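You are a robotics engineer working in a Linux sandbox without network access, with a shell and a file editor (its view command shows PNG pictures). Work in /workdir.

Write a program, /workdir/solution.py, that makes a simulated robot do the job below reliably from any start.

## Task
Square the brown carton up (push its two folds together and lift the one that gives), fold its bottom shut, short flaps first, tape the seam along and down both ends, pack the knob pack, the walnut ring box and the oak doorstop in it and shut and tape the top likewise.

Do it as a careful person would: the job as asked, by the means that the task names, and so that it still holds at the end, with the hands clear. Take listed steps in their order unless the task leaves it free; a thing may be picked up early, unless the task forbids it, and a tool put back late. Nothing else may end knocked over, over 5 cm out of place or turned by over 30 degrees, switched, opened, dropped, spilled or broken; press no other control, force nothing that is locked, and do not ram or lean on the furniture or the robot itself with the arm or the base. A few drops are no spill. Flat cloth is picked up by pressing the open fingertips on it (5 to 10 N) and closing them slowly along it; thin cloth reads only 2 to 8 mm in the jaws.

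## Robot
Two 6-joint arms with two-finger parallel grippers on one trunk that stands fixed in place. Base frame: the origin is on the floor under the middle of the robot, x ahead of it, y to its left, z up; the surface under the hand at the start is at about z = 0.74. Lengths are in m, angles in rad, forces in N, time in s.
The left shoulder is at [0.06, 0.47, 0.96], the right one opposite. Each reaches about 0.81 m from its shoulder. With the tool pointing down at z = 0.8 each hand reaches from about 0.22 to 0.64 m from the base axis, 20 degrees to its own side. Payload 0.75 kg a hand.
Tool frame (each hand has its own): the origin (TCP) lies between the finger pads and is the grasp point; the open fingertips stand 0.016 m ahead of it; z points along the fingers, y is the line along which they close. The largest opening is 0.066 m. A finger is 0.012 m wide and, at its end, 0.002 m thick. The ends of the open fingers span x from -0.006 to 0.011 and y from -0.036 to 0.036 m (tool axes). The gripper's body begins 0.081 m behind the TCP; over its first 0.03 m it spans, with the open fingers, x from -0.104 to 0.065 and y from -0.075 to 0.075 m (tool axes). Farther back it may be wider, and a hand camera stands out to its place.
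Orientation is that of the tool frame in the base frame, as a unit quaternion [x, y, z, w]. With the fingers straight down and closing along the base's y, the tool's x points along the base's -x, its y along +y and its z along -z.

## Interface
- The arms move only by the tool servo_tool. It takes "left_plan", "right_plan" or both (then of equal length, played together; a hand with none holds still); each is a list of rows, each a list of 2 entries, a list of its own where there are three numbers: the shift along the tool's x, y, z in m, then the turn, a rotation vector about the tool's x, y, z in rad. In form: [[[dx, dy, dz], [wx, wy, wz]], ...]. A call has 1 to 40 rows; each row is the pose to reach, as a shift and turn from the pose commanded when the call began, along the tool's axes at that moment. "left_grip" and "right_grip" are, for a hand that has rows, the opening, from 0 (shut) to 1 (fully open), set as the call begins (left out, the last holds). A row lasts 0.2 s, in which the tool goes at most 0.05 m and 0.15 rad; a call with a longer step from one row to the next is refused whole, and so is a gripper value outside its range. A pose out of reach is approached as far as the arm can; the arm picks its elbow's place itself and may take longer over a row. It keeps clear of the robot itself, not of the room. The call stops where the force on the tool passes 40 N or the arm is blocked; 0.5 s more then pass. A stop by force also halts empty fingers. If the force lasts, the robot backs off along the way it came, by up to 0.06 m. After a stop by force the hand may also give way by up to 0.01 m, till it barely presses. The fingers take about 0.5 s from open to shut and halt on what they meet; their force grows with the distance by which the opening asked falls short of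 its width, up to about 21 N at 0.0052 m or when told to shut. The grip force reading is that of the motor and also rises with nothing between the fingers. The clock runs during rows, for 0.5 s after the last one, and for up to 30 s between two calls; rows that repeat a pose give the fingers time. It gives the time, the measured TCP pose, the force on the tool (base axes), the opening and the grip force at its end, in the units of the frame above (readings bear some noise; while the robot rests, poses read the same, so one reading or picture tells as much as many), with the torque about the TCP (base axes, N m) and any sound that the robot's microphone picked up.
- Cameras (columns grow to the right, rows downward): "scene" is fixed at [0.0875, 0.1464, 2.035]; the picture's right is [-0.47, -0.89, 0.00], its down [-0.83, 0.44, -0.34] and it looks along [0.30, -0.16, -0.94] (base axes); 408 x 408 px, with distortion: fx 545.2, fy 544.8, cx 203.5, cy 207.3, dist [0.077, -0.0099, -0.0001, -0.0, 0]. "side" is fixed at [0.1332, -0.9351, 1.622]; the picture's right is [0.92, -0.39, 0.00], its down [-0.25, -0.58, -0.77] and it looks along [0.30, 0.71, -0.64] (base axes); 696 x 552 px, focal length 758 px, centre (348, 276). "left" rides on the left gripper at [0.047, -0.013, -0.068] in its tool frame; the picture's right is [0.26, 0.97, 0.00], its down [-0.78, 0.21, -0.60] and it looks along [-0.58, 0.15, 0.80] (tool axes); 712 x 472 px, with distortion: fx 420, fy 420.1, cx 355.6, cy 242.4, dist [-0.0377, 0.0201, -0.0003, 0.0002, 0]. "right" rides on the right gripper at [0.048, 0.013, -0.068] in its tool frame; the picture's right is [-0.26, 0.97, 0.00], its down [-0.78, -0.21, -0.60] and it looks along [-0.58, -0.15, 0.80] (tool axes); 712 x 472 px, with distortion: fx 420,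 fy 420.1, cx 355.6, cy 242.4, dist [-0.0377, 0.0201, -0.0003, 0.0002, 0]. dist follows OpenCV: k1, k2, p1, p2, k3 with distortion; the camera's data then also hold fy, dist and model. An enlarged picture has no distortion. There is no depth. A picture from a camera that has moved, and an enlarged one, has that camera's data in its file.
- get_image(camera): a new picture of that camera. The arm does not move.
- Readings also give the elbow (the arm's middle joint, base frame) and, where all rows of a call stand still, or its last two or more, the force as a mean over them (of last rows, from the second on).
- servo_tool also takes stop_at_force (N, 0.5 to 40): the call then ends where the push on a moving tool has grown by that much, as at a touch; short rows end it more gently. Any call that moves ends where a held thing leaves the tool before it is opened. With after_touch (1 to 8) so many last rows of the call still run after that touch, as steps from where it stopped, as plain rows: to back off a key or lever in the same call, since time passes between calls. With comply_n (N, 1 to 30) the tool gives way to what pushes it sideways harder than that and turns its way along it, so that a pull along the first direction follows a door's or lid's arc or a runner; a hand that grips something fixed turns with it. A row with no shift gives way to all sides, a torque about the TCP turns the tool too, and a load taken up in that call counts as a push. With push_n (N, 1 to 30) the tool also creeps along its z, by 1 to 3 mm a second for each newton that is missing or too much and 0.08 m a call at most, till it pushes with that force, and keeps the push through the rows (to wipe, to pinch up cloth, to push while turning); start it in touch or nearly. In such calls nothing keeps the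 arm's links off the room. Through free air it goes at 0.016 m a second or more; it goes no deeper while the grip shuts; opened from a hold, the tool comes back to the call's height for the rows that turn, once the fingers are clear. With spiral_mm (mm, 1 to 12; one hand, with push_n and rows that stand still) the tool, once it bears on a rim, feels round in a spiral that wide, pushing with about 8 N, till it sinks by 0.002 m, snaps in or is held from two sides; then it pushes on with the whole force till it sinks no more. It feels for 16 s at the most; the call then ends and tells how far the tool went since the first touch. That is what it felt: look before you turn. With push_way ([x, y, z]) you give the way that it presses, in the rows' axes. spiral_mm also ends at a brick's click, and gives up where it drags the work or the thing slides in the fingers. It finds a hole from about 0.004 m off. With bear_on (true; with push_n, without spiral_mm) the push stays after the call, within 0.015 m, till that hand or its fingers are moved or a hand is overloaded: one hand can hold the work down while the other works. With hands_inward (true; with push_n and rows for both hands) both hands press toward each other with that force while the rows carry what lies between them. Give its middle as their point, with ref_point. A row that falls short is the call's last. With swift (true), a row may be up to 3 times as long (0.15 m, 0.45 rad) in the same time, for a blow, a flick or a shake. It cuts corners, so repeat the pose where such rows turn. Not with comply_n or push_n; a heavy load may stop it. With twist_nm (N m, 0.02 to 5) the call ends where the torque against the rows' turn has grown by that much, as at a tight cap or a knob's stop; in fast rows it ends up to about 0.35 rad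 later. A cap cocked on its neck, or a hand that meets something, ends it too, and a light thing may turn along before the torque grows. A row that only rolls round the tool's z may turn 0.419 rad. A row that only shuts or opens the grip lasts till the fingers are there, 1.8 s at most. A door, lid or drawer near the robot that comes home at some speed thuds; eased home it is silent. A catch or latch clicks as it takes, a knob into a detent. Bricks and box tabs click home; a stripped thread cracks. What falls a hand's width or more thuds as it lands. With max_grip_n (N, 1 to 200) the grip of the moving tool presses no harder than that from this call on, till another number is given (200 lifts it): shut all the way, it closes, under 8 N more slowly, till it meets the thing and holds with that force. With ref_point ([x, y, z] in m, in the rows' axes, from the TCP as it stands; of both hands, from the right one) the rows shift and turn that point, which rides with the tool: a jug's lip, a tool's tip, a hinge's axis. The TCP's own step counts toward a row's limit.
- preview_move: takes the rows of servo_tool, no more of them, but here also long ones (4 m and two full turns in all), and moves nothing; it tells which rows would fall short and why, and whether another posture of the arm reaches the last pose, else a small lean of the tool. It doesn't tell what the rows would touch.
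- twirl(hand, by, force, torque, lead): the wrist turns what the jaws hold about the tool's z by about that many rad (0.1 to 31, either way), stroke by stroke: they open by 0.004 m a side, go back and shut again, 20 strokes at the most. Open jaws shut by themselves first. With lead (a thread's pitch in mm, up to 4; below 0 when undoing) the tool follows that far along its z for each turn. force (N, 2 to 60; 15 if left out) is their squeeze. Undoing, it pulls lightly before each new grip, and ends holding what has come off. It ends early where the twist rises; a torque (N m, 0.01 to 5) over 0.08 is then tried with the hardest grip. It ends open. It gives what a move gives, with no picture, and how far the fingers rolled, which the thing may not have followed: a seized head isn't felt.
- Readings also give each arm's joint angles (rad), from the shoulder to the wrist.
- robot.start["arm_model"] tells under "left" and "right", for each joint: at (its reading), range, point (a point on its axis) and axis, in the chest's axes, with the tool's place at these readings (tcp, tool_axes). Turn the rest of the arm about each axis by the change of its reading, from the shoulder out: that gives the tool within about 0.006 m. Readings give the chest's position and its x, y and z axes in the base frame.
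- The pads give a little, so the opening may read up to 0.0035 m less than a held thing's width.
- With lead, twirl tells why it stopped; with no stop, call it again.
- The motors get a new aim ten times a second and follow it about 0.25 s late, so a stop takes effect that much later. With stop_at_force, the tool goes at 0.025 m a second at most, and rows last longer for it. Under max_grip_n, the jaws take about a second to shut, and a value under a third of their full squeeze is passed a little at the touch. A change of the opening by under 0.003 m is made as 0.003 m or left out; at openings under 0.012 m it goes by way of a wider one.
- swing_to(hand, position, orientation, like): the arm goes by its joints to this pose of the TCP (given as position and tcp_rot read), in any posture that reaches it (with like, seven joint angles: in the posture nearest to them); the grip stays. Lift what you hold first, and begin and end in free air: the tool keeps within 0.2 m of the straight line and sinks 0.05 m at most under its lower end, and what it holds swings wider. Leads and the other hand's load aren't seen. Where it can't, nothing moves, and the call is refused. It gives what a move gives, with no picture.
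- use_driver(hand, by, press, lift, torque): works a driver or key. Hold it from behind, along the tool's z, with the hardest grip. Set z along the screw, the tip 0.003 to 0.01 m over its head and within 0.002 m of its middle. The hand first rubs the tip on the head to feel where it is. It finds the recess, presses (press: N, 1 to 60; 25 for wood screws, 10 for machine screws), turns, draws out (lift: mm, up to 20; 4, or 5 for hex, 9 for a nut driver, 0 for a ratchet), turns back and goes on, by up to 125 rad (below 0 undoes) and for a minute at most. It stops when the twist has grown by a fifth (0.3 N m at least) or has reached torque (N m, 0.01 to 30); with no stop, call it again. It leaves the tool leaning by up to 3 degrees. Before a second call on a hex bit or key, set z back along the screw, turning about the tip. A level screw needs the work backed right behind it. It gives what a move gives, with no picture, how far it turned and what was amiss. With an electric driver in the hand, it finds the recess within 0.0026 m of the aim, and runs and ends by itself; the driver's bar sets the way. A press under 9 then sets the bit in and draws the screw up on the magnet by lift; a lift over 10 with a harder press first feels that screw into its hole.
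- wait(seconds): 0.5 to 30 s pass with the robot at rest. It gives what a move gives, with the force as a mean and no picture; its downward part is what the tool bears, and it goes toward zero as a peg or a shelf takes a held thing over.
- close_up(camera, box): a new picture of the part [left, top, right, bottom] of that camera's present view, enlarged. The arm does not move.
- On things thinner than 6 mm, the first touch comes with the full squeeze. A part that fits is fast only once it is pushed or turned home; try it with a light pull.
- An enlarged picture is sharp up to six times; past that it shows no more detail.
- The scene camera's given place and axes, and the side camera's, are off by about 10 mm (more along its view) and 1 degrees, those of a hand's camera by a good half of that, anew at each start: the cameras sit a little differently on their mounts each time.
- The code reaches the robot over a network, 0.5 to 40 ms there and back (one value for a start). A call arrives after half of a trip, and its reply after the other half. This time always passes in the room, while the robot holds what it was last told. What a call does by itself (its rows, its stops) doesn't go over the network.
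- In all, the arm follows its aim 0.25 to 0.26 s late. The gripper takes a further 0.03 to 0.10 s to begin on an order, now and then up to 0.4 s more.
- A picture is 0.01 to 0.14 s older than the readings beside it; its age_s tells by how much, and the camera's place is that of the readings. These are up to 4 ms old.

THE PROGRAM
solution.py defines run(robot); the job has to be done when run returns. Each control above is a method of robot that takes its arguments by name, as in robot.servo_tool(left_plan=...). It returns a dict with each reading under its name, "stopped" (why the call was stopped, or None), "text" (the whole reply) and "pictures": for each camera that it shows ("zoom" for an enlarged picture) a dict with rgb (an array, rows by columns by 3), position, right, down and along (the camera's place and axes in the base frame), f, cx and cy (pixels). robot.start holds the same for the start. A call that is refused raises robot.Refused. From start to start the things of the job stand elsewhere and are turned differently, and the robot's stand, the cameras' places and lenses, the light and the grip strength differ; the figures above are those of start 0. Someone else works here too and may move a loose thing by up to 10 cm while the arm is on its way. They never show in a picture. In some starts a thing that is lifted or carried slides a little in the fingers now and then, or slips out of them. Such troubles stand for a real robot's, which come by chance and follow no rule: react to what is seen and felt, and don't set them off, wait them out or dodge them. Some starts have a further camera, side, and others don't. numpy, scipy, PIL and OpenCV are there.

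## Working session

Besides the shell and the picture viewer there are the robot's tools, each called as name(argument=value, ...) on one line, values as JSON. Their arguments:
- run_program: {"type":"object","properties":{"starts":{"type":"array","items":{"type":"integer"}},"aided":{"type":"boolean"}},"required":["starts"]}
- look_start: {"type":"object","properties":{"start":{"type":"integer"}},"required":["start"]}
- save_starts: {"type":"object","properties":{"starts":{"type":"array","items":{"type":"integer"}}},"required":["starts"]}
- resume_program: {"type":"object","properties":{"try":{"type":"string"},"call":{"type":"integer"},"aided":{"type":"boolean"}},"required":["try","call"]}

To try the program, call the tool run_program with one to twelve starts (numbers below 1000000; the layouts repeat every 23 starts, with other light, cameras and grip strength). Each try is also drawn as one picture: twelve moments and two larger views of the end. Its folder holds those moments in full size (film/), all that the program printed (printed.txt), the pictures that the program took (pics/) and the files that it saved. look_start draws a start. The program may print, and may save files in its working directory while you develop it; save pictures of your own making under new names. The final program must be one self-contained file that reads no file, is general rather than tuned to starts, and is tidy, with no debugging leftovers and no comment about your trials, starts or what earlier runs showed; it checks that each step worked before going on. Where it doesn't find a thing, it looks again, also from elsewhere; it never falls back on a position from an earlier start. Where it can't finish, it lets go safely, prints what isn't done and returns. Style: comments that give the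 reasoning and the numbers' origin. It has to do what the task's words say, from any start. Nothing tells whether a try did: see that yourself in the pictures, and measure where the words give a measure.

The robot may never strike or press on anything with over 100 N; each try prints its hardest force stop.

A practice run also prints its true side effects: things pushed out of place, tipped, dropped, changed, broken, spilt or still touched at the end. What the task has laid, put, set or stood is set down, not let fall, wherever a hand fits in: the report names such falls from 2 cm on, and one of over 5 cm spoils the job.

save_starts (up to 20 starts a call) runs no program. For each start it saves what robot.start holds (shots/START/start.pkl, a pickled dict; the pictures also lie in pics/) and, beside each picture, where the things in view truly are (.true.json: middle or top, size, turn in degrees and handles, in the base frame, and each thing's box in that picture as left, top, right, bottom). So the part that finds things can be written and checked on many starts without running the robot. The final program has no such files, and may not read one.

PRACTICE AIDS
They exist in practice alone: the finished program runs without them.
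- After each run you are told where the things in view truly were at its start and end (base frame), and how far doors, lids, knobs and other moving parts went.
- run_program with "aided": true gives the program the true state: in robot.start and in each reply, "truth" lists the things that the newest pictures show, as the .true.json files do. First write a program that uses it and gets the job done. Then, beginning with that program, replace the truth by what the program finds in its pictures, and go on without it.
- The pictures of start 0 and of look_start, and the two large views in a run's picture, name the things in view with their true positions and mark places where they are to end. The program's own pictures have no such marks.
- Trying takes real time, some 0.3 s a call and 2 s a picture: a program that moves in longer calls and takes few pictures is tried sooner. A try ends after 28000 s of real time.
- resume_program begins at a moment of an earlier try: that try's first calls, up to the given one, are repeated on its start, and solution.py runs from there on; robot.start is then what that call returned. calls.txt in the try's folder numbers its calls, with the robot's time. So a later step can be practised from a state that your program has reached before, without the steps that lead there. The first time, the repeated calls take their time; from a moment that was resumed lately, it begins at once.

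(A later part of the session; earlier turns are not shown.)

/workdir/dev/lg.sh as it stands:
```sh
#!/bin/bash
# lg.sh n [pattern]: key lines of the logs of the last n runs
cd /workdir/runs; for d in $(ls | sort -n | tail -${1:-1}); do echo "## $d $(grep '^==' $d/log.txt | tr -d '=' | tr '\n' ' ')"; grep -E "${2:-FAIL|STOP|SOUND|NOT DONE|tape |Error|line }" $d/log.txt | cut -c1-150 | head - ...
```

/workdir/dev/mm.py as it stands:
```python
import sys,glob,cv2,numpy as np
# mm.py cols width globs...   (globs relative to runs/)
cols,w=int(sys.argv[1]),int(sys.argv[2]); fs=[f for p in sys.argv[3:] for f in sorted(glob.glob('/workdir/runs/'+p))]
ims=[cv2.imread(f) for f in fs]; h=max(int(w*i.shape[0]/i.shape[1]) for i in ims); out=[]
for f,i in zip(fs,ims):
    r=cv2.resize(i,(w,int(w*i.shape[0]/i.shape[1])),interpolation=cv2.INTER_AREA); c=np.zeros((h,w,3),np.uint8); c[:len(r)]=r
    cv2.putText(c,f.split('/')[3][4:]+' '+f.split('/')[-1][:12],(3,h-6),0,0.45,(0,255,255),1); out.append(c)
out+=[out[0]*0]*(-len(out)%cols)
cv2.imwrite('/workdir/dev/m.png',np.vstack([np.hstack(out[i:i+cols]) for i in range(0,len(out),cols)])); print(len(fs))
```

run_program(starts=[4,7,8,9,10,11,12,14,15,16,17,19], aided=true)

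```text
start 4: the program ran to its end; ended at 1446 s after 773 calls; force stops 0; side effects: none; picture: runs/093_start4/film.png
truly, at the start (base frame, m): brown carton middle [0.466, -0.102, 0.742], turned -105.0 degrees; knob pack middle [0.434, 0.086, 0.756], turned 160.0 degrees; brown carton inside top [0.426, -0.091, 0.808], turned -105.0 degrees; walnut ring box middle [0.313, -0.013, 0.759], turned -89.0 degrees; oak doorstop middle [0.51, 0.171, 0.757], turned 7.0 degrees; brown carton back bottom flap middle [0.354, -0.206, 0.75], turned to 0.0 degrees (shut 90.0, open 0.0); brown carton back wall middle [0.432, -0.227, 0.75], turned to 178.0 degrees (shut 90.0, open 0.0); brown carton left bottom flap middle [0.4, -0.052, 0.748], turned to 0.0 degrees (shut 90.0, open 0.0); brown carton back top flap middle [0.511, -0.249, 0.75], turned to 0.0 degrees (shut 90.0, open 0.0); brown carton front bottom flap middle [0.388, -0.08, 0.742], turned to 0.0 degrees (shut 90.0, open 0.0); brown carton left wall middle [0.474, -0.073, 0.748], turned to 2.0 degrees (shut 90.0, open 0.0); brown carton front top flap middle [0.545, -0.123, 0.742], turned to 0.0 degrees (shut 90.0, open 0.0); brown carton left top flap middle [0.549, -0.093, 0.748], turned to 0.0 degrees (shut 90.0, open 0.0); red tape gun middle [0.458, -0.458, 0.769], turned 14.0 degrees; carton leaflet middle [0.751, -0.161, 0.873], turned -92.0 degrees
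truly, at the end (base frame, m): brown carton middle [0.329, -0.095, 0.79], turned 145.0 degrees; knob pack middle [0.398, -0.082, 0.763], turned 57.0 degrees; brown carton inside top [0.367, -0.04, 0.748], turned 145.0 degrees; walnut ring box middle [0.376, -0.017, 0.764], turned -125.0 degrees; oak doorstop middle [0.314, -0.012, 0.764], turned -123.0 degrees; red tape gun middle [0.451, -0.456, 0.769], turned 14.0 degrees
truly, parts that move: brown carton back bottom flap turns from 90 (shut) to 0 (open) degrees: 0 at the start, -1.5 to 90.1 on the way, 90 at the end; brown carton back wall turns from 90 (shut) to 0 (open) degrees: 178 at the start, 45 to 178 on the way, 92.8 at the end; brown carton left bottom flap turns from 90 (shut) to 0 (open) degrees: 0 at the start, -12.1 to 147.4 on the way, 89.7 at the end; brown carton back top flap turns from 90 (shut) to 0 (open) degrees: 0 at the start, -1 to 90.3 on the way, 89.4 at the end; brown carton front bottom flap turns from 90 (shut) to 0 (open) degrees: 0 at the start, -0.9 to 90.4 on the way, 90 at the end; brown carton left wall turns from 90 (shut) to 0 (open) degrees: 2 at the start, 2 to 135 on the way, 87.2 at the end; brown carton front top flap turns from 90 (shut) to 0 (open) degrees: 0 at the start, -1.1 to 90.4 on the way, 90.2 at the end; brown carton left top flap turns from 90 (shut) to 0 (open) degrees: 0 at the start, 0 to 145.3 on the way, 89.8 at the end

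start 7: the program ran to its end; ended at 415 s after 214 calls; force stops 0; side effects: none; picture: runs/093_start7/film.png
truly, at the start (base frame, m): brown carton middle [0.39, -0.14, 0.742], turned -90.0 degrees; knob pack middle [0.458, 0.028, 0.756], turned 169.0 degrees; brown carton inside top [0.348, -0.14, 0.808], turned -90.0 degrees; walnut ring box middle [0.327, 0.149, 0.759], turned -8.0 degrees; oak doorstop middle [0.481, 0.117, 0.757], turned -165.0 degrees; brown carton left bottom flap middle [0.313, -0.11, 0.748], turned to 0.0 degrees (shut 90.0, open 0.0); brown carton front bottom flap middle [0.309, -0.14, 0.742], turned to 0.0 degrees (shut 90.0, open 0.0); brown carton left wall middle [0.39, -0.11, 0.748], turned to 2.0 degrees (shut 90.0, open 0.0); brown carton back bottom flap middle [0.309, -0.27, 0.75], turned to 0.0 degrees (shut 90.0, open 0.0); brown carton back wall middle [0.39, -0.27, 0.75], turned to 178.0 degrees (shut 90.0, open 0.0); brown carton right bottom flap middle [0.312, -0.3, 0.744], turned to -0.0 degrees (shut 90.0, open 0.0); brown carton right wall middle [0.39, -0.3, 0.744], turned to 2.0 degrees (shut 90.0, open 0.0); brown carton left top flap middle [0.467, -0.11, 0.748], turned to 0.0 degrees (shut 90.0, open 0.0); brown carton front top flap middle [0.471, -0.14, 0.742], turned to 0.0 degrees (shut 90.0, open 0.0); brown carton back top flap middle [0.471, -0.27, 0.75], turned to 0.0 degrees (shut 90.0, open 0.0); brown carton right top flap middle [0.467, -0.3, 0.744], turned to -0.0 degrees (shut 90.0, open 0.0)
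truly, at the end (base frame, m): brown carton middle [0.381, -0.083, 0.742], turned -91.0 degrees; knob pack middle [0.555, -0.367, 0.756], turned 90.0 degrees; brown carton inside top [0.339, -0.083, 0.808], turned -91.0 degrees; walnut ring box middle [0.248, 0.16, 0.759], turned -8.0 degrees; oak doorstop middle [0.481, 0.117, 0.757], turned -165.0 degrees; red tape gun middle [0.434, -0.511, 0.769], turned 10.0 degrees
truly, parts that move: brown carton left bottom flap turns from 90 (shut) to 0 (open) degrees: 0 at the start, 0 to 0 on the way, 0 at the end; brown carton front bottom flap turns from 90 (shut) to 0 (open) degrees: 0 at the start, 0 to 0.1 on the way, 0.1 at the end; brown carton left wall turns from 90 (shut) to 0 (open) degrees: 2 at the start, 2 to 2 on the way, 2 at the end; brown carton back bottom flap turns from 90 (shut) to 0 (open) degrees: 0 at the start, 0 to 0 on the way, 0 at the end; brown carton back wall turns from 90 (shut) to 0 (open) degrees: 178 at the start, 178 to 178 on the way, 178 at the end; brown carton right bottom flap turns from 90 (shut) to 0 (open) degrees: -0 at the start, -0 to -0 on the way, 0 at the end; brown carton right wall turns from 90 (shut) to 0 (open) degrees: 2 at the start, 2 to 2 on the way, 2 at the end; brown carton left top flap turns from 90 (shut) to 0 (open) degrees: 0 at the start, 0 to 0 on the way, 0 at the end

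start 8: the program ran to its end; ended at 1544 s after 798 calls; force stops 0; side effects: none; picture: runs/093_start8/film.png
truly, at the start (base frame, m): brown carton middle [0.353, -0.218, 0.742], turned -78.0 degrees; knob pack middle [0.548, -0.03, 0.756], turned -77.0 degrees; brown carton inside top [0.312, -0.227, 0.808], turned -78.0 degrees; walnut ring box middle [0.552, 0.093, 0.759], turned -135.0 degrees; oak doorstop middle [0.367, 0.046, 0.757], turned 115.0 degrees; red tape gun middle [0.426, -0.504, 0.769], turned 10.0 degrees; brown carton back wall middle [0.381, -0.345, 0.75], turned to 178.0 degrees (shut 90.0, open 0.0); brown carton back top flap middle [0.461, -0.328, 0.75], turned to 0.0 degrees (shut 90.0, open 0.0); brown carton back bottom flap middle [0.302, -0.363, 0.75], turned to 0.0 degrees (shut 90.0, open 0.0); brown carton front top flap middle [0.433, -0.201, 0.742], turned to 0.0 degrees (shut 90.0, open 0.0); brown carton left wall middle [0.347, -0.189, 0.748], turned to 2.0 degrees (shut 90.0, open 0.0); brown carton front bottom flap middle [0.274, -0.236, 0.742], turned to 0.0 degrees (shut 90.0, open 0.0); brown carton left top flap middle [0.423, -0.172, 0.748], turned to 0.0 degrees (shut 90.0, open 0.0); brown carton left bottom flap middle [0.271, -0.206, 0.748], turned to 0.0 degrees (shut 90.0, open 0.0); carton leaflet middle [0.704, -0.263, 0.873], turned -89.0 degrees; drawer leaflet middle [0.711, 0.2, 0.873], turned 90.0 degrees
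truly, at the end (base frame, m): brown carton middle [0.32, -0.097, 0.79], turned 144.0 degrees; knob pack middle [0.398, -0.084, 0.763], turned -126.0 degrees; brown carton inside top [0.36, -0.043, 0.748], turned 144.0 degrees; walnut ring box middle [0.376, -0.015, 0.763], turned -36.0 degrees; oak doorstop middle [0.32, -0.008, 0.764], turned 52.0 degrees; red tape gun middle [0.422, -0.501, 0.769], turned 10.0 degrees
truly, parts that move: brown carton back wall turns from 90 (shut) to 0 (open) degrees: 178 at the start, 45 to 178 on the way, 89.7 at the end; brown carton back top flap turns from 90 (shut) to 0 (open) degrees: 0 at the start, -2.2 to 90.4 on the way, 90.4 at the end; brown carton back bottom flap turns from 90 (shut) to 0 (open) degrees: 0 at the start, 0 to 91 on the way, 90 at the end; brown carton front top flap turns from 90 (shut) to 0 (open) degrees: 0 at the start, -1 to 90.4 on the way, 90.2 at the end; brown carton left wall turns from 90 (shut) to 0 (open) degrees: 2 at the start, 2 to 135 on the way, 90.3 at the end; brown carton front bottom flap turns from 90 (shut) to 0 (open) degrees: 0 at the start, 0 to 91.1 on the way, 90 at the end; brown carton left top flap turns from 90 (shut) to 0 (open) degrees: 0 at the start, -0.1 to 145 on the way, 90.1 at the end; brown carton left bottom flap turns from 90 (shut) to 0 (open) degrees: 0 at the start, -12.2 to 147.1 on the way, 89.7 at the end

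start 9: the program ran to its end; ended at 1474 s after 794 calls; force stops 0; side effects: none; picture: runs/093_start9/film.png
truly, at the start (base frame, m): knob pack middle [0.423, -0.036, 0.756], turned 14.0 degrees; brown carton inside top [0.44, -0.207, 0.808], turned -128.0 degrees; walnut ring box middle [0.398, 0.048, 0.759], turned -91.0 degrees; oak doorstop middle [0.503, 0.094, 0.757], turned 129.0 degrees; brown carton back bottom flap middle [0.329, -0.286, 0.75], turned to 0.0 degrees (shut 90.0, open 0.0); brown carton right bottom flap middle [0.314, -0.312, 0.744], turned to -0.0 degrees (shut 90.0, open 0.0); brown carton back wall middle [0.394, -0.336, 0.75], turned to 178.0 degrees (shut 90.0, open 0.0); brown carton right wall middle [0.375, -0.36, 0.744], turned to 2.0 degrees (shut 90.0, open 0.0); brown carton back top flap middle [0.458, -0.386, 0.75], turned to 0.0 degrees (shut 90.0, open 0.0); brown carton front bottom flap middle [0.409, -0.183, 0.742], turned to 0.0 degrees (shut 90.0, open 0.0); brown carton right top flap middle [0.436, -0.407, 0.744], turned to -0.0 degrees (shut 90.0, open 0.0); brown carton left bottom flap middle [0.43, -0.162, 0.748], turned to 0.0 degrees (shut 90.0, open 0.0); brown carton left wall middle [0.492, -0.209, 0.748], turned to 2.0 degrees (shut 90.0, open 0.0); brown carton front top flap middle [0.537, -0.283, 0.742], turned to 0.0 degrees (shut 90.0, open 0.0); brown carton left top flap middle [0.553, -0.257, 0.748], turned to 0.0 degrees (shut 90.0, open 0.0); red tape gun middle [0.475, -0.539, 0.769], turned 11.0 degrees
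truly, at the end (base frame, m): brown carton middle [0.315, -0.094, 0.79], turned 139.0 degrees; knob pack middle [0.398, -0.07, 0.763], turned -131.0 degrees; brown carton inside top [0.36, -0.044, 0.748], turned 139.0 degrees; walnut ring box middle [0.36, -0.007, 0.765], turned 139.0 degrees; oak doorstop middle [0.299, 0.0, 0.764], turned -129.0 degrees; red tape gun middle [0.47, -0.538, 0.769], turned 11.0 degrees
truly, parts that move: brown carton back bottom flap turns from 90 (shut) to 0 (open) degrees: 0 at the start, -1.3 to 90.5 on the way, 90 at the end; brown carton right bottom flap turns from 90 (shut) to 0 (open) degrees: -0 at the start, -11.4 to 146.9 on the way, 89.7 at the end; brown carton back wall turns from 90 (shut) to 0 (open) degrees: 178 at the start, 45 to 178 on the way, 90.3 at the end; brown carton right wall turns from 90 (shut) to 0 (open) degrees: 2 at the start, 2 to 135 on the way, 89.7 at the end; brown carton back top flap turns from 90 (shut) to 0 (open) degrees: 0 at the start, -0.6 to 90.4 on the way, 89.9 at the end; brown carton front bottom flap turns from 90 (shut) to 0 (open) degrees: 0 at the start, -0.5 to 90.9 on the way, 90 at the end; brown carton right top flap turns from 90 (shut) to 0 (open) degrees: -0 at the start, -14.5 to 136.8 on the way, 89.8 at the end; brown carton left bottom flap turns from 90 (shut) to 0 (open) degrees: 0 at the start, -12.8 to 148.1 on the way, 89.7 at the end

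start 10: the program ran to its end; ended at 1617 s after 845 calls; force stops 0; side effects: none; picture: runs/093_start10/film.png
truly, at the start (base frame, m): brown carton middle [0.455, -0.186, 0.742], turned -74.0 degrees; knob pack middle [0.524, 0.018, 0.756], turned 136.0 degrees; brown carton inside top [0.415, -0.198, 0.808], turned -74.0 degrees; walnut ring box middle [0.325, -0.009, 0.759], turned 9.0 degrees; oak doorstop middle [0.459, 0.124, 0.757], turned 167.0 degrees; brown carton back bottom flap middle [0.412, -0.333, 0.75], turned to 0.0 degrees (shut 90.0, open 0.0); brown carton back wall middle [0.491, -0.311, 0.75], turned to 178.0 degrees (shut 90.0, open 0.0); brown carton front bottom flap middle [0.377, -0.208, 0.742], turned to 0.0 degrees (shut 90.0, open 0.0); brown carton left bottom flap middle [0.372, -0.178, 0.748], turned to 0.0 degrees (shut 90.0, open 0.0); brown carton back top flap middle [0.569, -0.289, 0.75], turned to 0.0 degrees (shut 90.0, open 0.0); brown carton left wall middle [0.447, -0.157, 0.748], turned to 2.0 degrees (shut 90.0, open 0.0); brown carton right top flap middle [0.573, -0.319, 0.744], turned to -0.0 degrees (shut 90.0, open 0.0); red tape gun middle [0.457, -0.492, 0.769], turned 5.0 degrees; brown carton front top flap middle [0.533, -0.164, 0.742], turned to 0.0 degrees (shut 90.0, open 0.0); brown carton left top flap middle [0.521, -0.136, 0.748], turned to 0.0 degrees (shut 90.0, open 0.0); carton leaflet middle [0.742, -0.212, 0.873], turned -90.0 degrees
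truly, at the end (base frame, m): brown carton middle [0.318, -0.093, 0.79], turned 146.0 degrees; knob pack middle [0.408, -0.056, 0.763], turned -124.0 degrees; brown carton inside top [0.355, -0.037, 0.748], turned 146.0 degrees; walnut ring box middle [0.336, -0.061, 0.763], turned -123.0 degrees; oak doorstop middle [0.309, -0.007, 0.764], turned -124.0 degrees; red tape gun middle [0.461, -0.493, 0.769], turned 5.0 degrees
truly, parts that move: brown carton back bottom flap turns from 90 (shut) to 0 (open) degrees: 0 at the start, -0.8 to 90.4 on the way, 90 at the end; brown carton back wall turns from 90 (shut) to 0 (open) degrees: 178 at the start, 45 to 178 on the way, 89.4 at the end; brown carton front bottom flap turns from 90 (shut) to 0 (open) degrees: 0 at the start, -0.2 to 90.6 on the way, 90 at the end; brown carton left bottom flap turns from 90 (shut) to 0 (open) degrees: 0 at the start, -11.4 to 147.1 on the way, 89.7 at the end; brown carton back top flap turns from 90 (shut) to 0 (open) degrees: 0 at the start, -1 to 90.4 on the way, 90.4 at the end; brown carton left wall turns from 90 (shut) to 0 (open) degrees: 2 at the start, 2 to 135.1 on the way, 90.6 at the end; brown carton right top flap turns from 90 (shut) to 0 (open) degrees: -0 at the start, -0 to 142.2 on the way, 90 at the end; brown carton front top flap turns from 90 (shut) to 0 (open) degrees: 0 at the start, -0.7 to 90.4 on the way, 90.2 at the end

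start 11: the program ran to its end; ended at 1455 s after 755 calls; force stops 0; side effects: none; picture: runs/093_start11/film.png
truly, at the start (base frame, m): brown carton middle [0.413, -0.073, 0.742], turned -68.0 degrees; knob pack middle [0.596, 0.124, 0.756], turned -99.0 degrees; brown carton inside top [0.374, -0.089, 0.808], turned -68.0 degrees; walnut ring box middle [0.349, 0.153, 0.759], turned 140.0 degrees; oak doorstop middle [0.467, 0.135, 0.757], turned -4.0 degrees; brown carton left bottom flap middle [0.33, -0.074, 0.748], turned to 0.0 degrees (shut 90.0, open 0.0); brown carton front bottom flap middle [0.337, -0.104, 0.742], turned to 0.0 degrees (shut 90.0, open 0.0); brown carton left wall middle [0.402, -0.045, 0.748], turned to 2.0 degrees (shut 90.0, open 0.0); brown carton back bottom flap middle [0.386, -0.224, 0.75], turned to 0.0 degrees (shut 90.0, open 0.0); brown carton back wall middle [0.461, -0.194, 0.75], turned to 178.0 degrees (shut 90.0, open 0.0); brown carton right bottom flap middle [0.401, -0.251, 0.744], turned to -0.0 degrees (shut 90.0, open 0.0); brown carton left top flap middle [0.473, -0.017, 0.748], turned to 0.0 degrees (shut 90.0, open 0.0); brown carton right wall middle [0.473, -0.222, 0.744], turned to 2.0 degrees (shut 90.0, open 0.0); brown carton front top flap middle [0.488, -0.043, 0.742], turned to 0.0 degrees (shut 90.0, open 0.0); brown carton back top flap middle [0.537, -0.164, 0.75], turned to 0.0 degrees (shut 90.0, open 0.0); brown carton right top flap middle [0.544, -0.193, 0.744], turned to -0.0 degrees (shut 90.0, open 0.0)
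truly, at the end (base frame, m): brown carton middle [0.314, -0.089, 0.79], turned 141.0 degrees; knob pack middle [0.393, -0.079, 0.763], turned -129.0 degrees; brown carton inside top [0.356, -0.037, 0.748], turned 141.0 degrees; walnut ring box middle [0.333, -0.061, 0.763], turned -38.0 degrees; oak doorstop middle [0.309, -0.003, 0.764], turned -127.0 degrees; red tape gun middle [0.459, -0.434, 0.769], turned 25.0 degrees
truly, parts that move: brown carton left bottom flap turns from 90 (shut) to 0 (open) degrees: 0 at the start, -11.7 to 147.8 on the way, 89.7 at the end; brown carton front bottom flap turns from 90 (shut) to 0 (open) degrees: 0 at the start, -1.5 to 90.4 on the way, 90 at the end; brown carton left wall turns from 90 (shut) to 0 (open) degrees: 2 at the start, 2 to 135 on the way, 87.9 at the end; brown carton back bottom flap turns from 90 (shut) to 0 (open) degrees: 0 at the start, -1.8 to 90.4 on the way, 90 at the end; brown carton back wall turns from 90 (shut) to 0 (open) degrees: 178 at the start, 45 to 178 on the way, 92.1 at the end; brown carton right bottom flap turns from 90 (shut) to 0 (open) degrees: -0 at the start, -11.1 to 147.2 on the way, 89.7 at the end; brown carton left top flap turns from 90 (shut) to 0 (open) degrees: 0 at the start, 0 to 145.3 on the way, 90.1 at the end; brown carton right wall turns from 90 (shut) to 0 (open) degrees: 2 at the start, 2 to 135 on the way, 87.9 at the end

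start 12: the program ran to its end; ended at 1649 s after 799 calls; force stops 0; side effects: none; picture: runs/093_start12/film.png
truly, at the start (base frame, m): brown carton middle [0.415, -0.146, 0.742], turned -78.0 degrees; knob pack middle [0.491, 0.047, 0.756], turned 176.0 degrees; brown carton inside top [0.373, -0.155, 0.808], turned -78.0 degrees; walnut ring box middle [0.545, 0.129, 0.759], turned -49.0 degrees; oak doorstop middle [0.336, 0.127, 0.757], turned 179.0 degrees; brown carton back bottom flap middle [0.362, -0.29, 0.75], turned to 0.0 degrees (shut 90.0, open 0.0); brown carton back wall middle [0.442, -0.273, 0.75], turned to 178.0 degrees (shut 90.0, open 0.0); brown carton right bottom flap middle [0.372, -0.319, 0.744], turned to -0.0 degrees (shut 90.0, open 0.0); brown carton front bottom flap middle [0.335, -0.163, 0.742], turned to 0.0 degrees (shut 90.0, open 0.0); brown carton right wall middle [0.448, -0.303, 0.744], turned to 2.0 degrees (shut 90.0, open 0.0); brown carton left bottom flap middle [0.333, -0.133, 0.748], turned to 0.0 degrees (shut 90.0, open 0.0); brown carton left wall middle [0.408, -0.117, 0.748], turned to 2.0 degrees (shut 90.0, open 0.0); brown carton back top flap middle [0.521, -0.256, 0.75], turned to 0.0 degrees (shut 90.0, open 0.0); brown carton right top flap middle [0.524, -0.286, 0.744], turned to -0.0 degrees (shut 90.0, open 0.0); brown carton front top flap middle [0.494, -0.129, 0.742], turned to 0.0 degrees (shut 90.0, open 0.0); brown carton left top flap middle [0.484, -0.1, 0.748], turned to 0.0 degrees (shut 90.0, open 0.0)
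truly, at the end (base frame, m): brown carton middle [0.315, -0.099, 0.79], turned 143.0 degrees; knob pack middle [0.397, -0.084, 0.763], turned 53.0 degrees; brown carton inside top [0.356, -0.046, 0.748], turned 143.0 degrees; walnut ring box middle [0.335, -0.064, 0.764], turned -127.0 degrees; oak doorstop middle [0.314, -0.009, 0.764], turned 51.0 degrees; red tape gun middle [0.421, -0.495, 0.769], turned 10.0 degrees
truly, parts that move: brown carton back bottom flap turns from 90 (shut) to 0 (open) degrees: 0 at the start, 0 to 90.4 on the way, 90 at the end; brown carton back wall turns from 90 (shut) to 0 (open) degrees: 178 at the start, 45 to 178 on the way, 92.1 at the end; brown carton right bottom flap turns from 90 (shut) to 0 (open) degrees: -0 at the start, -11.2 to 147 on the way, 89.7 at the end; brown carton front bottom flap turns from 90 (shut) to 0 (open) degrees: 0 at the start, 0 to 90.4 on the way, 90 at the end; brown carton right wall turns from 90 (shut) to 0 (open) degrees: 2 at the start, 2 to 135.1 on the way, 87.9 at the end; brown carton left bottom flap turns from 90 (shut) to 0 (open) degrees: 0 at the start, -11.2 to 147.4 on the way, 89.7 at the end; brown carton left wall turns from 90 (shut) to 0 (open) degrees: 2 at the start, 2 to 135.1 on the way, 87.9 at the end; brown carton back top flap turns from 90 (shut) to 0 (open) degrees: 0 at the start, -0.8 to 90.5 on the way, 90.4 at the end

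start 14: the program ran to its end; ended at 904 s after 436 calls; force stops 0; side effects: none; picture: runs/093_start14/film.png
truly, at the start (base frame, m): brown carton middle [0.424, -0.128, 0.742], turned -81.0 degrees; knob pack middle [0.612, 0.048, 0.756], turned -90.0 degrees; brown carton inside top [0.382, -0.135, 0.808], turned -81.0 degrees; walnut ring box middle [0.373, 0.04, 0.759], turned -61.0 degrees; oak doorstop middle [0.467, 0.191, 0.757], turned 178.0 degrees; brown carton back wall middle [0.444, -0.257, 0.75], turned to 178.0 degrees (shut 90.0, open 0.0); brown carton back bottom flap middle [0.363, -0.269, 0.75], turned to 0.0 degrees (shut 90.0, open 0.0); brown carton back top flap middle [0.524, -0.244, 0.75], turned to 0.0 degrees (shut 90.0, open 0.0); brown carton front bottom flap middle [0.343, -0.141, 0.742], turned to 0.0 degrees (shut 90.0, open 0.0); brown carton left wall middle [0.419, -0.099, 0.748], turned to 2.0 degrees (shut 90.0, open 0.0); brown carton left bottom flap middle [0.343, -0.11, 0.748], turned to 0.0 degrees (shut 90.0, open 0.0); brown carton front top flap middle [0.504, -0.116, 0.742], turned to 0.0 degrees (shut 90.0, open 0.0); brown carton left top flap middle [0.496, -0.087, 0.748], turned to 0.0 degrees (shut 90.0, open 0.0); red tape gun middle [0.498, -0.439, 0.769], turned 15.0 degrees; carton leaflet middle [0.819, -0.155, 0.873], turned -90.0 degrees
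truly, at the end (base frame, m): brown carton middle [0.32, -0.085, 0.854], turned -36.0 degrees; knob pack middle [0.612, 0.048, 0.756], turned -90.0 degrees; brown carton inside top [0.36, -0.031, 0.896], turned -36.0 degrees; walnut ring box middle [0.612, -0.231, 0.759], turned -32.0 degrees; oak doorstop middle [0.467, 0.191, 0.757], turned 178.0 degrees; red tape gun middle [0.49, -0.438, 0.769], turned 15.0 degrees
truly, parts that move: brown carton back wall turns from 90 (shut) to 0 (open) degrees: 178 at the start, 45 to 178 on the way, 92.5 at the end; brown carton back bottom flap turns from 90 (shut) to 0 (open) degrees: 0 at the start, 0 to 90.4 on the way, 89.4 at the end; brown carton back top flap turns from 90 (shut) to 0 (open) degrees: 0 at the start, -0.8 to 1.7 on the way, 1.5 at the end; brown carton front bottom flap turns from 90 (shut) to 0 (open) degrees: 0 at the start, 0 to 90.4 on the way, 90.4 at the end; brown carton left wall turns from 90 (shut) to 0 (open) degrees: 2 at the start, 2 to 135 on the way, 87.5 at the end; brown carton left bottom flap turns from 90 (shut) to 0 (open) degrees: 0 at the start, -12.5 to 147.3 on the way, 90.1 at the end; brown carton front top flap turns from 90 (shut) to 0 (open) degrees: 0 at the start, -0.9 to 2.9 on the way, 0.3 at the end; brown carton left top flap turns from 90 (shut) to 0 (open) degrees: 0 at the start, 0 to 0 on the way, 0 at the end

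start 15: the program ran to its end; ended at 1424 s after 730 calls; force stops 0; side effects: none; picture: runs/093_start15/film.png
truly, at the start (base frame, m): brown carton middle [0.475, -0.118, 0.742], turned -103.0 degrees; knob pack middle [0.572, 0.123, 0.756], turned 60.0 degrees; brown carton inside top [0.434, -0.109, 0.808], turned -103.0 degrees; walnut ring box middle [0.322, 0.053, 0.759], turned 0.0 degrees; oak doorstop middle [0.476, 0.123, 0.757], turned -94.0 degrees; brown carton back bottom flap middle [0.368, -0.228, 0.75], turned to 0.0 degrees (shut 90.0, open 0.0); brown carton front bottom flap middle [0.396, -0.101, 0.742], turned to 0.0 degrees (shut 90.0, open 0.0); brown carton left bottom flap middle [0.406, -0.072, 0.748], turned to 0.0 degrees (shut 90.0, open 0.0); brown carton back wall middle [0.447, -0.245, 0.75], turned to 178.0 degrees (shut 90.0, open 0.0); brown carton left wall middle [0.482, -0.089, 0.748], turned to 2.0 degrees (shut 90.0, open 0.0); brown carton back top flap middle [0.526, -0.263, 0.75], turned to 0.0 degrees (shut 90.0, open 0.0); brown carton left top flap middle [0.557, -0.106, 0.748], turned to 0.0 degrees (shut 90.0, open 0.0); brown carton front top flap middle [0.555, -0.136, 0.742], turned to 0.0 degrees (shut 90.0, open 0.0); red tape gun middle [0.466, -0.438, 0.769], turned 18.0 degrees
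truly, at the end (base frame, m): brown carton middle [0.318, -0.097, 0.79], turned 142.0 degrees; knob pack middle [0.401, -0.08, 0.763], turned 52.0 degrees; walnut ring box middle [0.339, -0.063, 0.764], turned -128.0 degrees; red tape gun middle [0.461, -0.436, 0.769], turned 18.0 degrees
truly, parts that move: brown carton back bottom flap turns from 90 (shut) to 0 (open) degrees: 0 at the start, -1 to 90.5 on the way, 90 at the end; brown carton front bottom flap turns from 90 (shut) to 0 (open) degrees: 0 at the start, -0.4 to 90.7 on the way, 90 at the end; brown carton left bottom flap turns from 90 (shut) to 0 (open) degrees: 0 at the start, -11.8 to 147.9 on the way, 89.7 at the end; brown carton back wall turns from 90 (shut) to 0 (open) degrees: 178 at the start, 45 to 178 on the way, 92.2 at the end; brown carton left wall turns from 90 (shut) to 0 (open) degrees: 2 at the start, 2 to 135 on the way, 87.8 at the end; brown carton back top flap turns from 90 (shut) to 0 (open) degrees: 0 at the start, -0.5 to 90.4 on the way, 89.6 at the end; brown carton left top flap turns from 90 (shut) to 0 (open) degrees: 0 at the start, 0 to 145.4 on the way, 89.8 at the end; brown carton front top flap turns from 90 (shut) to 0 (open) degrees: 0 at the start, -1.5 to 90.4 on the way, 90.2 at the end

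start 16: the program ran to its end; ended at 621 s after 340 calls; force stops 0; side effects: none; picture: runs/093_start16/film.png
truly, at the start (base frame, m): brown carton middle [0.39, -0.19, 0.742], turned -90.0 degrees; knob pack middle [0.43, -0.012, 0.756], turned -11.0 degrees; brown carton inside top [0.348, -0.19, 0.808], turned -90.0 degrees; walnut ring box middle [0.325, -0.052, 0.759], turned 31.0 degrees; oak doorstop middle [0.307, 0.065, 0.757], turned 31.0 degrees; brown carton back wall middle [0.39, -0.32, 0.75], turned to 178.0 degrees (shut 90.0, open 0.0); brown carton right wall middle [0.39, -0.35, 0.744], turned to 2.0 degrees (shut 90.0, open 0.0); brown carton back bottom flap middle [0.309, -0.32, 0.75], turned to 0.0 degrees (shut 90.0, open 0.0); brown carton right bottom flap middle [0.313, -0.35, 0.744], turned to -0.0 degrees (shut 90.0, open 0.0); brown carton back top flap middle [0.471, -0.32, 0.75], turned to 0.0 degrees (shut 90.0, open 0.0); brown carton right top flap middle [0.467, -0.35, 0.744], turned to -0.0 degrees (shut 90.0, open 0.0); brown carton front bottom flap middle [0.309, -0.19, 0.742], turned to 0.0 degrees (shut 90.0, open 0.0); brown carton left wall middle [0.39, -0.16, 0.748], turned to 2.0 degrees (shut 90.0, open 0.0); brown carton left bottom flap middle [0.313, -0.16, 0.748], turned to 0.0 degrees (shut 90.0, open 0.0); brown carton front top flap middle [0.471, -0.19, 0.742], turned to 0.0 degrees (shut 90.0, open 0.0); brown carton left top flap middle [0.467, -0.16, 0.748], turned to 0.0 degrees (shut 90.0, open 0.0)
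truly, at the end (base frame, m): knob pack middle [0.564, -0.45, 0.756], turned 123.0 degrees; brown carton inside top [0.348, -0.092, 0.808], turned -92.0 degrees; walnut ring box middle [0.563, 0.104, 0.759], turned 31.0 degrees; oak doorstop middle [0.562, -0.318, 0.757], turned 90.0 degrees; red tape gun middle [0.434, -0.561, 0.769], turned 10.0 degrees
truly, parts that move: brown carton back wall turns from 90 (shut) to 0 (open) degrees: 178 at the start, 178 to 178 on the way, 178 at the end; brown carton right wall turns from 90 (shut) to 0 (open) degrees: 2 at the start, 2 to 2 on the way, 2 at the end; brown carton back bottom flap turns from 90 (shut) to 0 (open) degrees: 0 at the start, 0 to 0.4 on the way, 0.4 at the end; brown carton right bottom flap turns from 90 (shut) to 0 (open) degrees: -0 at the start, -0 to 0.1 on the way, 0 at the end; brown carton back top flap turns from 90 (shut) to 0 (open) degrees: 0 at the start, 0 to 0 on the way, 0 at the end; brown carton right top flap turns from 90 (shut) to 0 (open) degrees: -0 at the start, -0 to -0 on the way, -0 at the end; brown carton front bottom flap turns from 90 (shut) to 0 (open) degrees: 0 at the start, 0 to 0.1 on the way, 0.1 at the end; brown carton left wall turns from 90 (shut) to 0 (open) degrees: 2 at the start, 2 to 2 on the way, 2 at the end

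start 17: the program ran to its end; ended at 1496 s after 796 calls; force stops 0; side effects: none; picture: runs/093_start17/film.png
truly, at the start (base frame, m): brown carton middle [0.412, -0.168, 0.742], turned -92.0 degrees; knob pack middle [0.593, -0.142, 0.756], turned 108.0 degrees; brown carton inside top [0.37, -0.167, 0.808], turned -92.0 degrees; walnut ring box middle [0.308, 0.076, 0.759], turned 121.0 degrees; oak doorstop middle [0.498, 0.006, 0.757], turned -101.0 degrees; brown carton right top flap middle [0.482, -0.331, 0.744], turned to -0.0 degrees (shut 90.0, open 0.0); brown carton back top flap middle [0.488, -0.302, 0.75], turned to 0.0 degrees (shut 90.0, open 0.0); red tape gun middle [0.468, -0.485, 0.769], turned 1.0 degrees; brown carton right wall middle [0.405, -0.328, 0.744], turned to 2.0 degrees (shut 90.0, open 0.0); brown carton back wall middle [0.406, -0.298, 0.75], turned to 178.0 degrees (shut 90.0, open 0.0); brown carton right bottom flap middle [0.328, -0.325, 0.744], turned to -0.0 degrees (shut 90.0, open 0.0); brown carton back bottom flap middle [0.325, -0.295, 0.75], turned to 0.0 degrees (shut 90.0, open 0.0); brown carton front top flap middle [0.493, -0.172, 0.742], turned to 0.0 degrees (shut 90.0, open 0.0); brown carton left top flap middle [0.49, -0.142, 0.748], turned to 0.0 degrees (shut 90.0, open 0.0); carton leaflet middle [0.75, -0.249, 0.873], turned -89.0 degrees; brown carton left wall middle [0.413, -0.138, 0.748], turned to 2.0 degrees (shut 90.0, open 0.0)
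truly, at the end (base frame, m): brown carton middle [0.314, -0.099, 0.79], turned 140.0 degrees; knob pack middle [0.386, -0.092, 0.763], turned -130.0 degrees; brown carton inside top [0.357, -0.048, 0.748], turned 140.0 degrees; walnut ring box middle [0.375, -0.018, 0.762], turned 50.0 degrees; oak doorstop middle [0.307, -0.009, 0.764], turned 51.0 degrees; red tape gun middle [0.463, -0.477, 0.769], turned 3.0 degrees
truly, parts that move: brown carton right top flap turns from 90 (shut) to 0 (open) degrees: -0 at the start, -1.4 to 142.3 on the way, 90 at the end; brown carton back top flap turns from 90 (shut) to 0 (open) degrees: 0 at the start, -1.1 to 90.4 on the way, 90.3 at the end; brown carton right wall turns from 90 (shut) to 0 (open) degrees: 2 at the start, 2 to 135 on the way, 88.7 at the end; brown carton back wall turns from 90 (shut) to 0 (open) degrees: 178 at the start, 45 to 178 on the way, 91.3 at the end; brown carton right bottom flap turns from 90 (shut) to 0 (open) degrees: -0 at the start, -11.6 to 147 on the way, 89.7 at the end; brown carton back bottom flap turns from 90 (shut) to 0 (open) degrees: 0 at the start, 0 to 90.4 on the way, 90 at the end; brown carton front top flap turns from 90 (shut) to 0 (open) degrees: 0 at the start, -1.7 to 90.4 on the way, 90.2 at the end; brown carton left top flap turns from 90 (shut) to 0 (open) degrees: 0 at the start, 0 to 141.2 on the way, 90 at the end

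start 19: the program ran to its end; ended at 1356 s after 693 calls; force stops 0; side effects: none; picture: runs/093_start19/film.png
truly, at the start (base frame, m): brown carton middle [0.467, -0.131, 0.742], turned -105.0 degrees; knob pack middle [0.501, 0.054, 0.756], turned -122.0 degrees; brown carton inside top [0.427, -0.12, 0.808], turned -105.0 degrees; walnut ring box middle [0.586, 0.173, 0.759], turned 112.0 degrees; oak doorstop middle [0.45, 0.17, 0.757], turned -4.0 degrees; brown carton back bottom flap middle [0.356, -0.236, 0.75], turned to 0.0 degrees (shut 90.0, open 0.0); brown carton right bottom flap middle [0.352, -0.266, 0.744], turned to -0.0 degrees (shut 90.0, open 0.0); brown carton back wall middle [0.435, -0.257, 0.75], turned to 178.0 degrees (shut 90.0, open 0.0); brown carton right wall middle [0.427, -0.286, 0.744], turned to 2.0 degrees (shut 90.0, open 0.0); brown carton front bottom flap middle [0.389, -0.11, 0.742], turned to 0.0 degrees (shut 90.0, open 0.0); brown carton left bottom flap middle [0.4, -0.082, 0.748], turned to 0.0 degrees (shut 90.0, open 0.0); brown carton left wall middle [0.475, -0.102, 0.748], turned to 2.0 degrees (shut 90.0, open 0.0); brown carton back top flap middle [0.513, -0.277, 0.75], turned to 0.0 degrees (shut 90.0, open 0.0); brown carton right top flap middle [0.502, -0.305, 0.744], turned to -0.0 degrees (shut 90.0, open 0.0); brown carton front top flap middle [0.546, -0.151, 0.742], turned to 0.0 degrees (shut 90.0, open 0.0); brown carton left top flap middle [0.55, -0.121, 0.748], turned to 0.0 degrees (shut 90.0, open 0.0)
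truly, at the end (base frame, m): brown carton middle [0.322, -0.102, 0.79], turned 142.0 degrees; knob pack middle [0.397, -0.087, 0.763], turned -128.0 degrees; brown carton inside top [0.363, -0.05, 0.748], turned 142.0 degrees; walnut ring box middle [0.336, -0.072, 0.764], turned -38.0 degrees; oak doorstop middle [0.315, -0.017, 0.764], turned -127.0 degrees; red tape gun middle [0.477, -0.46, 0.769], turned 10.0 degrees
truly, parts that move: brown carton back bottom flap turns from 90 (shut) to 0 (open) degrees: 0 at the start, 0 to 90.4 on the way, 90 at the end; brown carton right bottom flap turns from 90 (shut) to 0 (open) degrees: -0 at the start, -11.2 to 147.5 on the way, 89.7 at the end; brown carton back wall turns from 90 (shut) to 0 (open) degrees: 178 at the start, 45 to 178 on the way, 92.5 at the end; brown carton right wall turns from 90 (shut) to 0 (open) degrees: 2 at the start, 2 to 135 on the way, 87.5 at the end; brown carton front bottom flap turns from 90 (shut) to 0 (open) degrees: 0 at the start, 0 to 90.4 on the way, 90 at the end; brown carton left bottom flap turns from 90 (shut) to 0 (open) degrees: 0 at the start, -11.9 to 147.3 on the way, 89.7 at the end; brown carton left wall turns from 90 (shut) to 0 (open) degrees: 2 at the start, 2 to 135 on the way, 87.5 at the end; brown carton back top flap turns from 90 (shut) to 0 (open) degrees: 0 at the start, -0.9 to 90.4 on the way, 90.4 at the end
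```

```bash
cd /workdir; dev/lg.sh 12 "FAIL|STOP|SOUND|NOT DONE|tape [01]|Error|line " 9; grep -B3 "NOT DONE" dev/dry.txt | cut -c1-150; grep -c "^[0-9]" dev/dry.txt
```

```text
## 093_start10  cal 48  survey 79  square 271  stand 296  bottom 484  over 522  knob 581  doorstop 617  ring 692  top 844 
137 FAIL set_aside>pick : the oak doorstop is not held squarely
384 STOP stopped in row 7 (right hand): the held thing left the tool; the commanded pose is now the measured one
384 FAIL shut>take_gun>settle : stopped in row 7 (right hand): the held thing left the tool; the commanded pose is now the measured 
484 tape 1.00 [60. 60.]
632 STOP stopped in row 5 (left hand): the held thing left the tool; the commanded pose is now the measured one
632 FAIL pack>close_in>approach>swing : stopped in row 5 (left hand): the held thing left the tool; the commanded pose is now the measured o
844 tape 1.00 [70. 70.]
## 093_start11  cal 54  survey 90  square 210  stand 236  bottom 381  over 417  knob 520  doorstop 556  ring 598  top 754 
381 tape 1.00 [60. 55.]
443 FAIL set_aside>pick>close_in>plan>choose : there is no room for the knob pack
754 tape 1.00 [70. 70.]
## 093_start12  cal 54  survey 94  square 225  stand 251  bottom 388  over 423  knob 502  doorstop 534  ring 565  top 798 
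388 tape 1.00 [55. 40.]
619 FAIL shut>fold_long_flaps>close_in>plan>turn_by_flap>close_in : the carton is not where the hands go for it
658 FAIL shut>fold_long_flaps>close_in>plan>turn_by_flap>close_in : the carton is not where the hands go for it
798 tape 1.00 [70. 70.]
## 093_start14  cal 53  survey 84  square 159  stand 184 
319 tape 1.00 [ 5. 40.]
319 FAIL shut>check_tape : the tape does not run all along the seam and down both ends
366 FAIL shut>lay_tape>roll>settle>follow : the right arm does not reach [ 0.605 -0.196  1.048]
425 FAIL shut>lay_tape>roll>settle>follow : the right arm does not reach [ 0.605 -0.19   1.048]
NOT DONE bottom
## 093_start15  cal 50  survey 85  square 166  stand 191  bottom 342  over 374  knob 497  doorstop 551  ring 583  top 729 
342 tape 1.00 [60. 55.]
397 FAIL set_aside>pick>close_in>plan>choose : there is no room for the knob pack
445 FAIL set_aside>pick>close_in>plan>choose : there is no room for the oak doorstop
729 tape 1.00 [70. 70.]
## 093_start16  cal 49  survey 85 
142 FAIL set_aside>pick>close_in : the walnut ring box is not where the hands go for it
227 FAIL square_up>square : the fold did not give
285 FAIL square_up>square : the fold did not give
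336 FAIL square_up>square : the fold did not give
NOT DONE square
## 093_start17  cal 53  survey 91  square 257  stand 281  bottom 422  over 487  knob 546  doorstop 594  ring 636  top 795 
422 tape 1.00 [60. 40.]
795 tape 1.00 [70. 70.]
## 093_start19  cal 52  survey 92  square 198  stand 222  bottom 357  over 395  knob 478  doorstop 507  ring 541  top 692 
357 tape 1.00 [60. 35.]
692 tape 1.00 [70. 70.]
## 093_start4  cal 52  survey 92  square 202  stand 226  bottom 375  over 409  knob 517  doorstop 576  ring 606  top 772 
375 tape 1.00 [55. 40.]
772 tape 1.00 [70. 70.]
## 093_start7  cal 48  survey 83 
154 FAIL set_aside>pick>close_in>find : the walnut ring box is not to be seen
172 FAIL square_up>drag>make_room>rearrange>find : the walnut ring box is not to be seen
192 FAIL square_up>drag>make_room>rearrange>find : the walnut ring box is not to be seen
212 FAIL square_up>drag>make_room>rearrange>find : the walnut ring box is not to be seen
NOT DONE square
## 093_start8  cal 51  survey 83  square 243  stand 268  bottom 412  over 446  knob 532  doorstop 609  ring 639  top 797 
140 FAIL set_aside>pick>close_in>plan>choose : there is no room for the knob pack
412 tape 1.00 [60. 60.]
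537 FAIL set_aside>pick>close_in>plan>choose : there is no room for the oak doorstop
797 tape 1.00 [70. 70.]
## 093_start9  cal 47  survey 88  square 228  stand 254  bottom 409  over 444  knob 497  doorstop 595  ring 630  top 793 
179 FAIL set_aside>set_down>grip : row 1 (row 1: the arm can't take that pose from this posture; short by 0.0 m and 0.052 rad)
409 tape 1.00 [60. 55.]
793 tape 1.00 [70. 70.]
9 4 300s (oak  [ 0.   -0.04  7.8 ])wk|||o
    !set_aside>pick>pick>close_in>choose: there is no room for the oak doorstop k
    !set_aside>pick>pick>close_in>choose: there is no room for the knob pack o
    !set_aside>pick>pick>close_in>choose: there is no room for the oak doorstop wokookowokoNOT DONE turning it over
46
```

```bash
cd /workdir; sed -n '/^1[3-7][0-9] /p' runs/093_start7/log.txt | cut -c1-130 | head -30; grep -n "box" runs/093_start7/trace.txt | cut -c1-200; ls runs/093_start7 | tr '\n' ' '
```

```text
130 see knob p [ 559 -368] [-89] 1.00 1.00 | ([0.555, -0.367], 90.0)
131 see oak do [481 118] [196] 1.00 1.00 | ([0.481, 0.117], -165.0)
132 see walnut [327 150] [-8] 0.99 1.00 | ([0.327, 0.149], -8.0)
133 see walnut [327 150] [-7] 1.00 1.00 | ([0.327, 0.149], -8.0)
137 see walnut [322 153] [0] 0.24 1.00 | ([0.248, 0.16], -8.0)
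139 see walnut [327 150] [-7] 0.00 1.00 | ([0.248, 0.16], -8.0)
141 see walnut [556 228] [0] 0.46 0.89 | ([0.248, 0.16], -8.0)
143 see walnut [ 582 -510] [38] 0.32 1.00 | ([0.248, 0.16], -8.0)
145 see walnut [650 -83] [38] 0.13 1.00 | ([0.248, 0.16], -8.0)
148 see walnut [532 227] [0] 0.44 1.00 | ([0.248, 0.16], -8.0)
151 see walnut [427 -22] [7] 1.00 0.02 | ([0.248, 0.16], -8.0)
154 see walnut [ 585 -519] [-32] 0.33 0.70 | ([0.248, 0.16], -8.0)
154 FAIL set_aside>pick>close_in>find : the walnut ring box is not to be seen
156 see knob p [ 559 -368] [-89] 1.00 1.00 | ([0.555, -0.367], 90.0)
157 see oak do [481 118] [196] 1.00 1.00 | ([0.481, 0.117], -165.0)
159 see walnut [556 228] [0] 0.46 0.89 | ([0.248, 0.16], -8.0)
161 see walnut [ 582 -510] [38] 0.32 1.00 | ([0.248, 0.16], -8.0)
163 see walnut [651 -85] [-51] 0.12 1.00 | ([0.248, 0.16], -8.0)
166 see walnut [532 227] [0] 0.43 1.00 | ([0.248, 0.16], -8.0)
169 see walnut [431 -17] [8] 1.00 0.01 | ([0.248, 0.16], -8.0)
172 see walnut [ 584 -519] [-32] 0.32 0.70 | ([0.248, 0.16], -8.0)
172 FAIL square_up>drag>make_room>rearrange>find : the walnut ring box is not to be seen
174 see carton [ 382 -148] [-90] 0.91 1.00 | ([0.381, -0.083], -91.0)
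176 see knob p [ 559 -368] [-89] 1.00 1.00 | ([0.555, -0.367], 90.0)
177 see oak do [481 118] [196] 1.00 1.00 | ([0.481, 0.117], -165.0)
179 see walnut [556 228] [0] 0.46 0.89 | ([0.248, 0.16], -8.0)
136:136 servo swing<approach r [320 111 833] c[3 5 12] F[-2 -3 2] w66 [box [248 160 759] -8 t0]
at_48.pkl at_83.pkl calls.txt film film.png log.txt pics printed.txt see_050_0.jpg see_052_0.jpg see_054_0.jpg see_056_0.jpg see_058_0.jpg see_084_0.jpg see_086_0.jpg see_088_0.jpg see_089_0.jpg see_090_0.jpg see_091_0.jpg see_093_0.jpg see_111_0.jpg see_112_0.jpg see_113_0.jpg see_117_0.jpg see_128_0.jpg see_130_0.jpg see_131_0.jpg see_132_0.jpg see_133_0.jpg see_137_0.jpg see_139_0.jpg see_141_0.jpg see_143_0.jpg see_145_0.jpg see_148_0.jpg see_151_0.jpg see_154_0.jpg see_156_0.jpg see_157_0.jpg see_159_0.jpg see_161_0.jpg see_163_0.jpg see_166_0.jpg see_169_0.jpg see_172_0.jpg see_174_0.jpg see_176_0.jpg see_177_0.jpg see_179_0.jpg see_181_0.jpg see_183_0.jpg see_186_0.jpg see_189_0.jpg see_192_0.jpg see_194_0.jpg see_196_0.jpg see_197_0.jpg see_199_0.jpg see_201_0.jpg see_203_0.jpg see_206_0.jpg see_209_0.jpg see_212_0.jpg shot_155_0.jpg shot_173_0.jpg shot_193_0.jpg shot_213_0.jpg solution.py trace.txt 
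```

```bash
cd /workdir; python3 dev/mm.py 3 520 '093_start7/shot_155_0.jpg' '093_start7/see_137_0.jpg' '093_start7/see_148_0.jpg'; ls runs/093_start7/film; ls runs/093_start7/pics | sed -n '60,110p' | tr '\n' ' '
```

```text
3
00_0s.png
01_11s.png
02_45s.png
03_70s.png
04_108s.png
05_130s.png
06_160s.png
07_188s.png
08_240s.png
09_292s.png
10_364s.png
11_415s.png
072_zoom.png 073_zoom.json 073_zoom.png 074_zoom.json 074_zoom.png 075_zoom.json 075_zoom.png 076_zoom.json 076_zoom.png 077_scene.json 077_scene.png 107_zoom.json 107_zoom.png 108_zoom.json 108_zoom.png 109_zoom.json 109_zoom.png 110_zoom.json 110_zoom.png 111_zoom.json 111_zoom.png 112_zoom.json 112_zoom.png 113_zoom.json 113_zoom.png 114_zoom.json 114_zoom.png 117_right.json 117_right.png 123_right.json 123_right.png 125_right.json 125_right.png 137_zoom.json 137_zoom.png 138_zoom.json 138_zoom.png 139_zoom.json 139_zoom.png 144_zoom.json 144_zoom.png 156_zoom.json 156_zoom.png 157_zoom.json 157_zoom.png 158_zoom.json 158_zoom.png 159_zoom.json 159_zoom.png 160_zoom.json 160_zoom.png 
```

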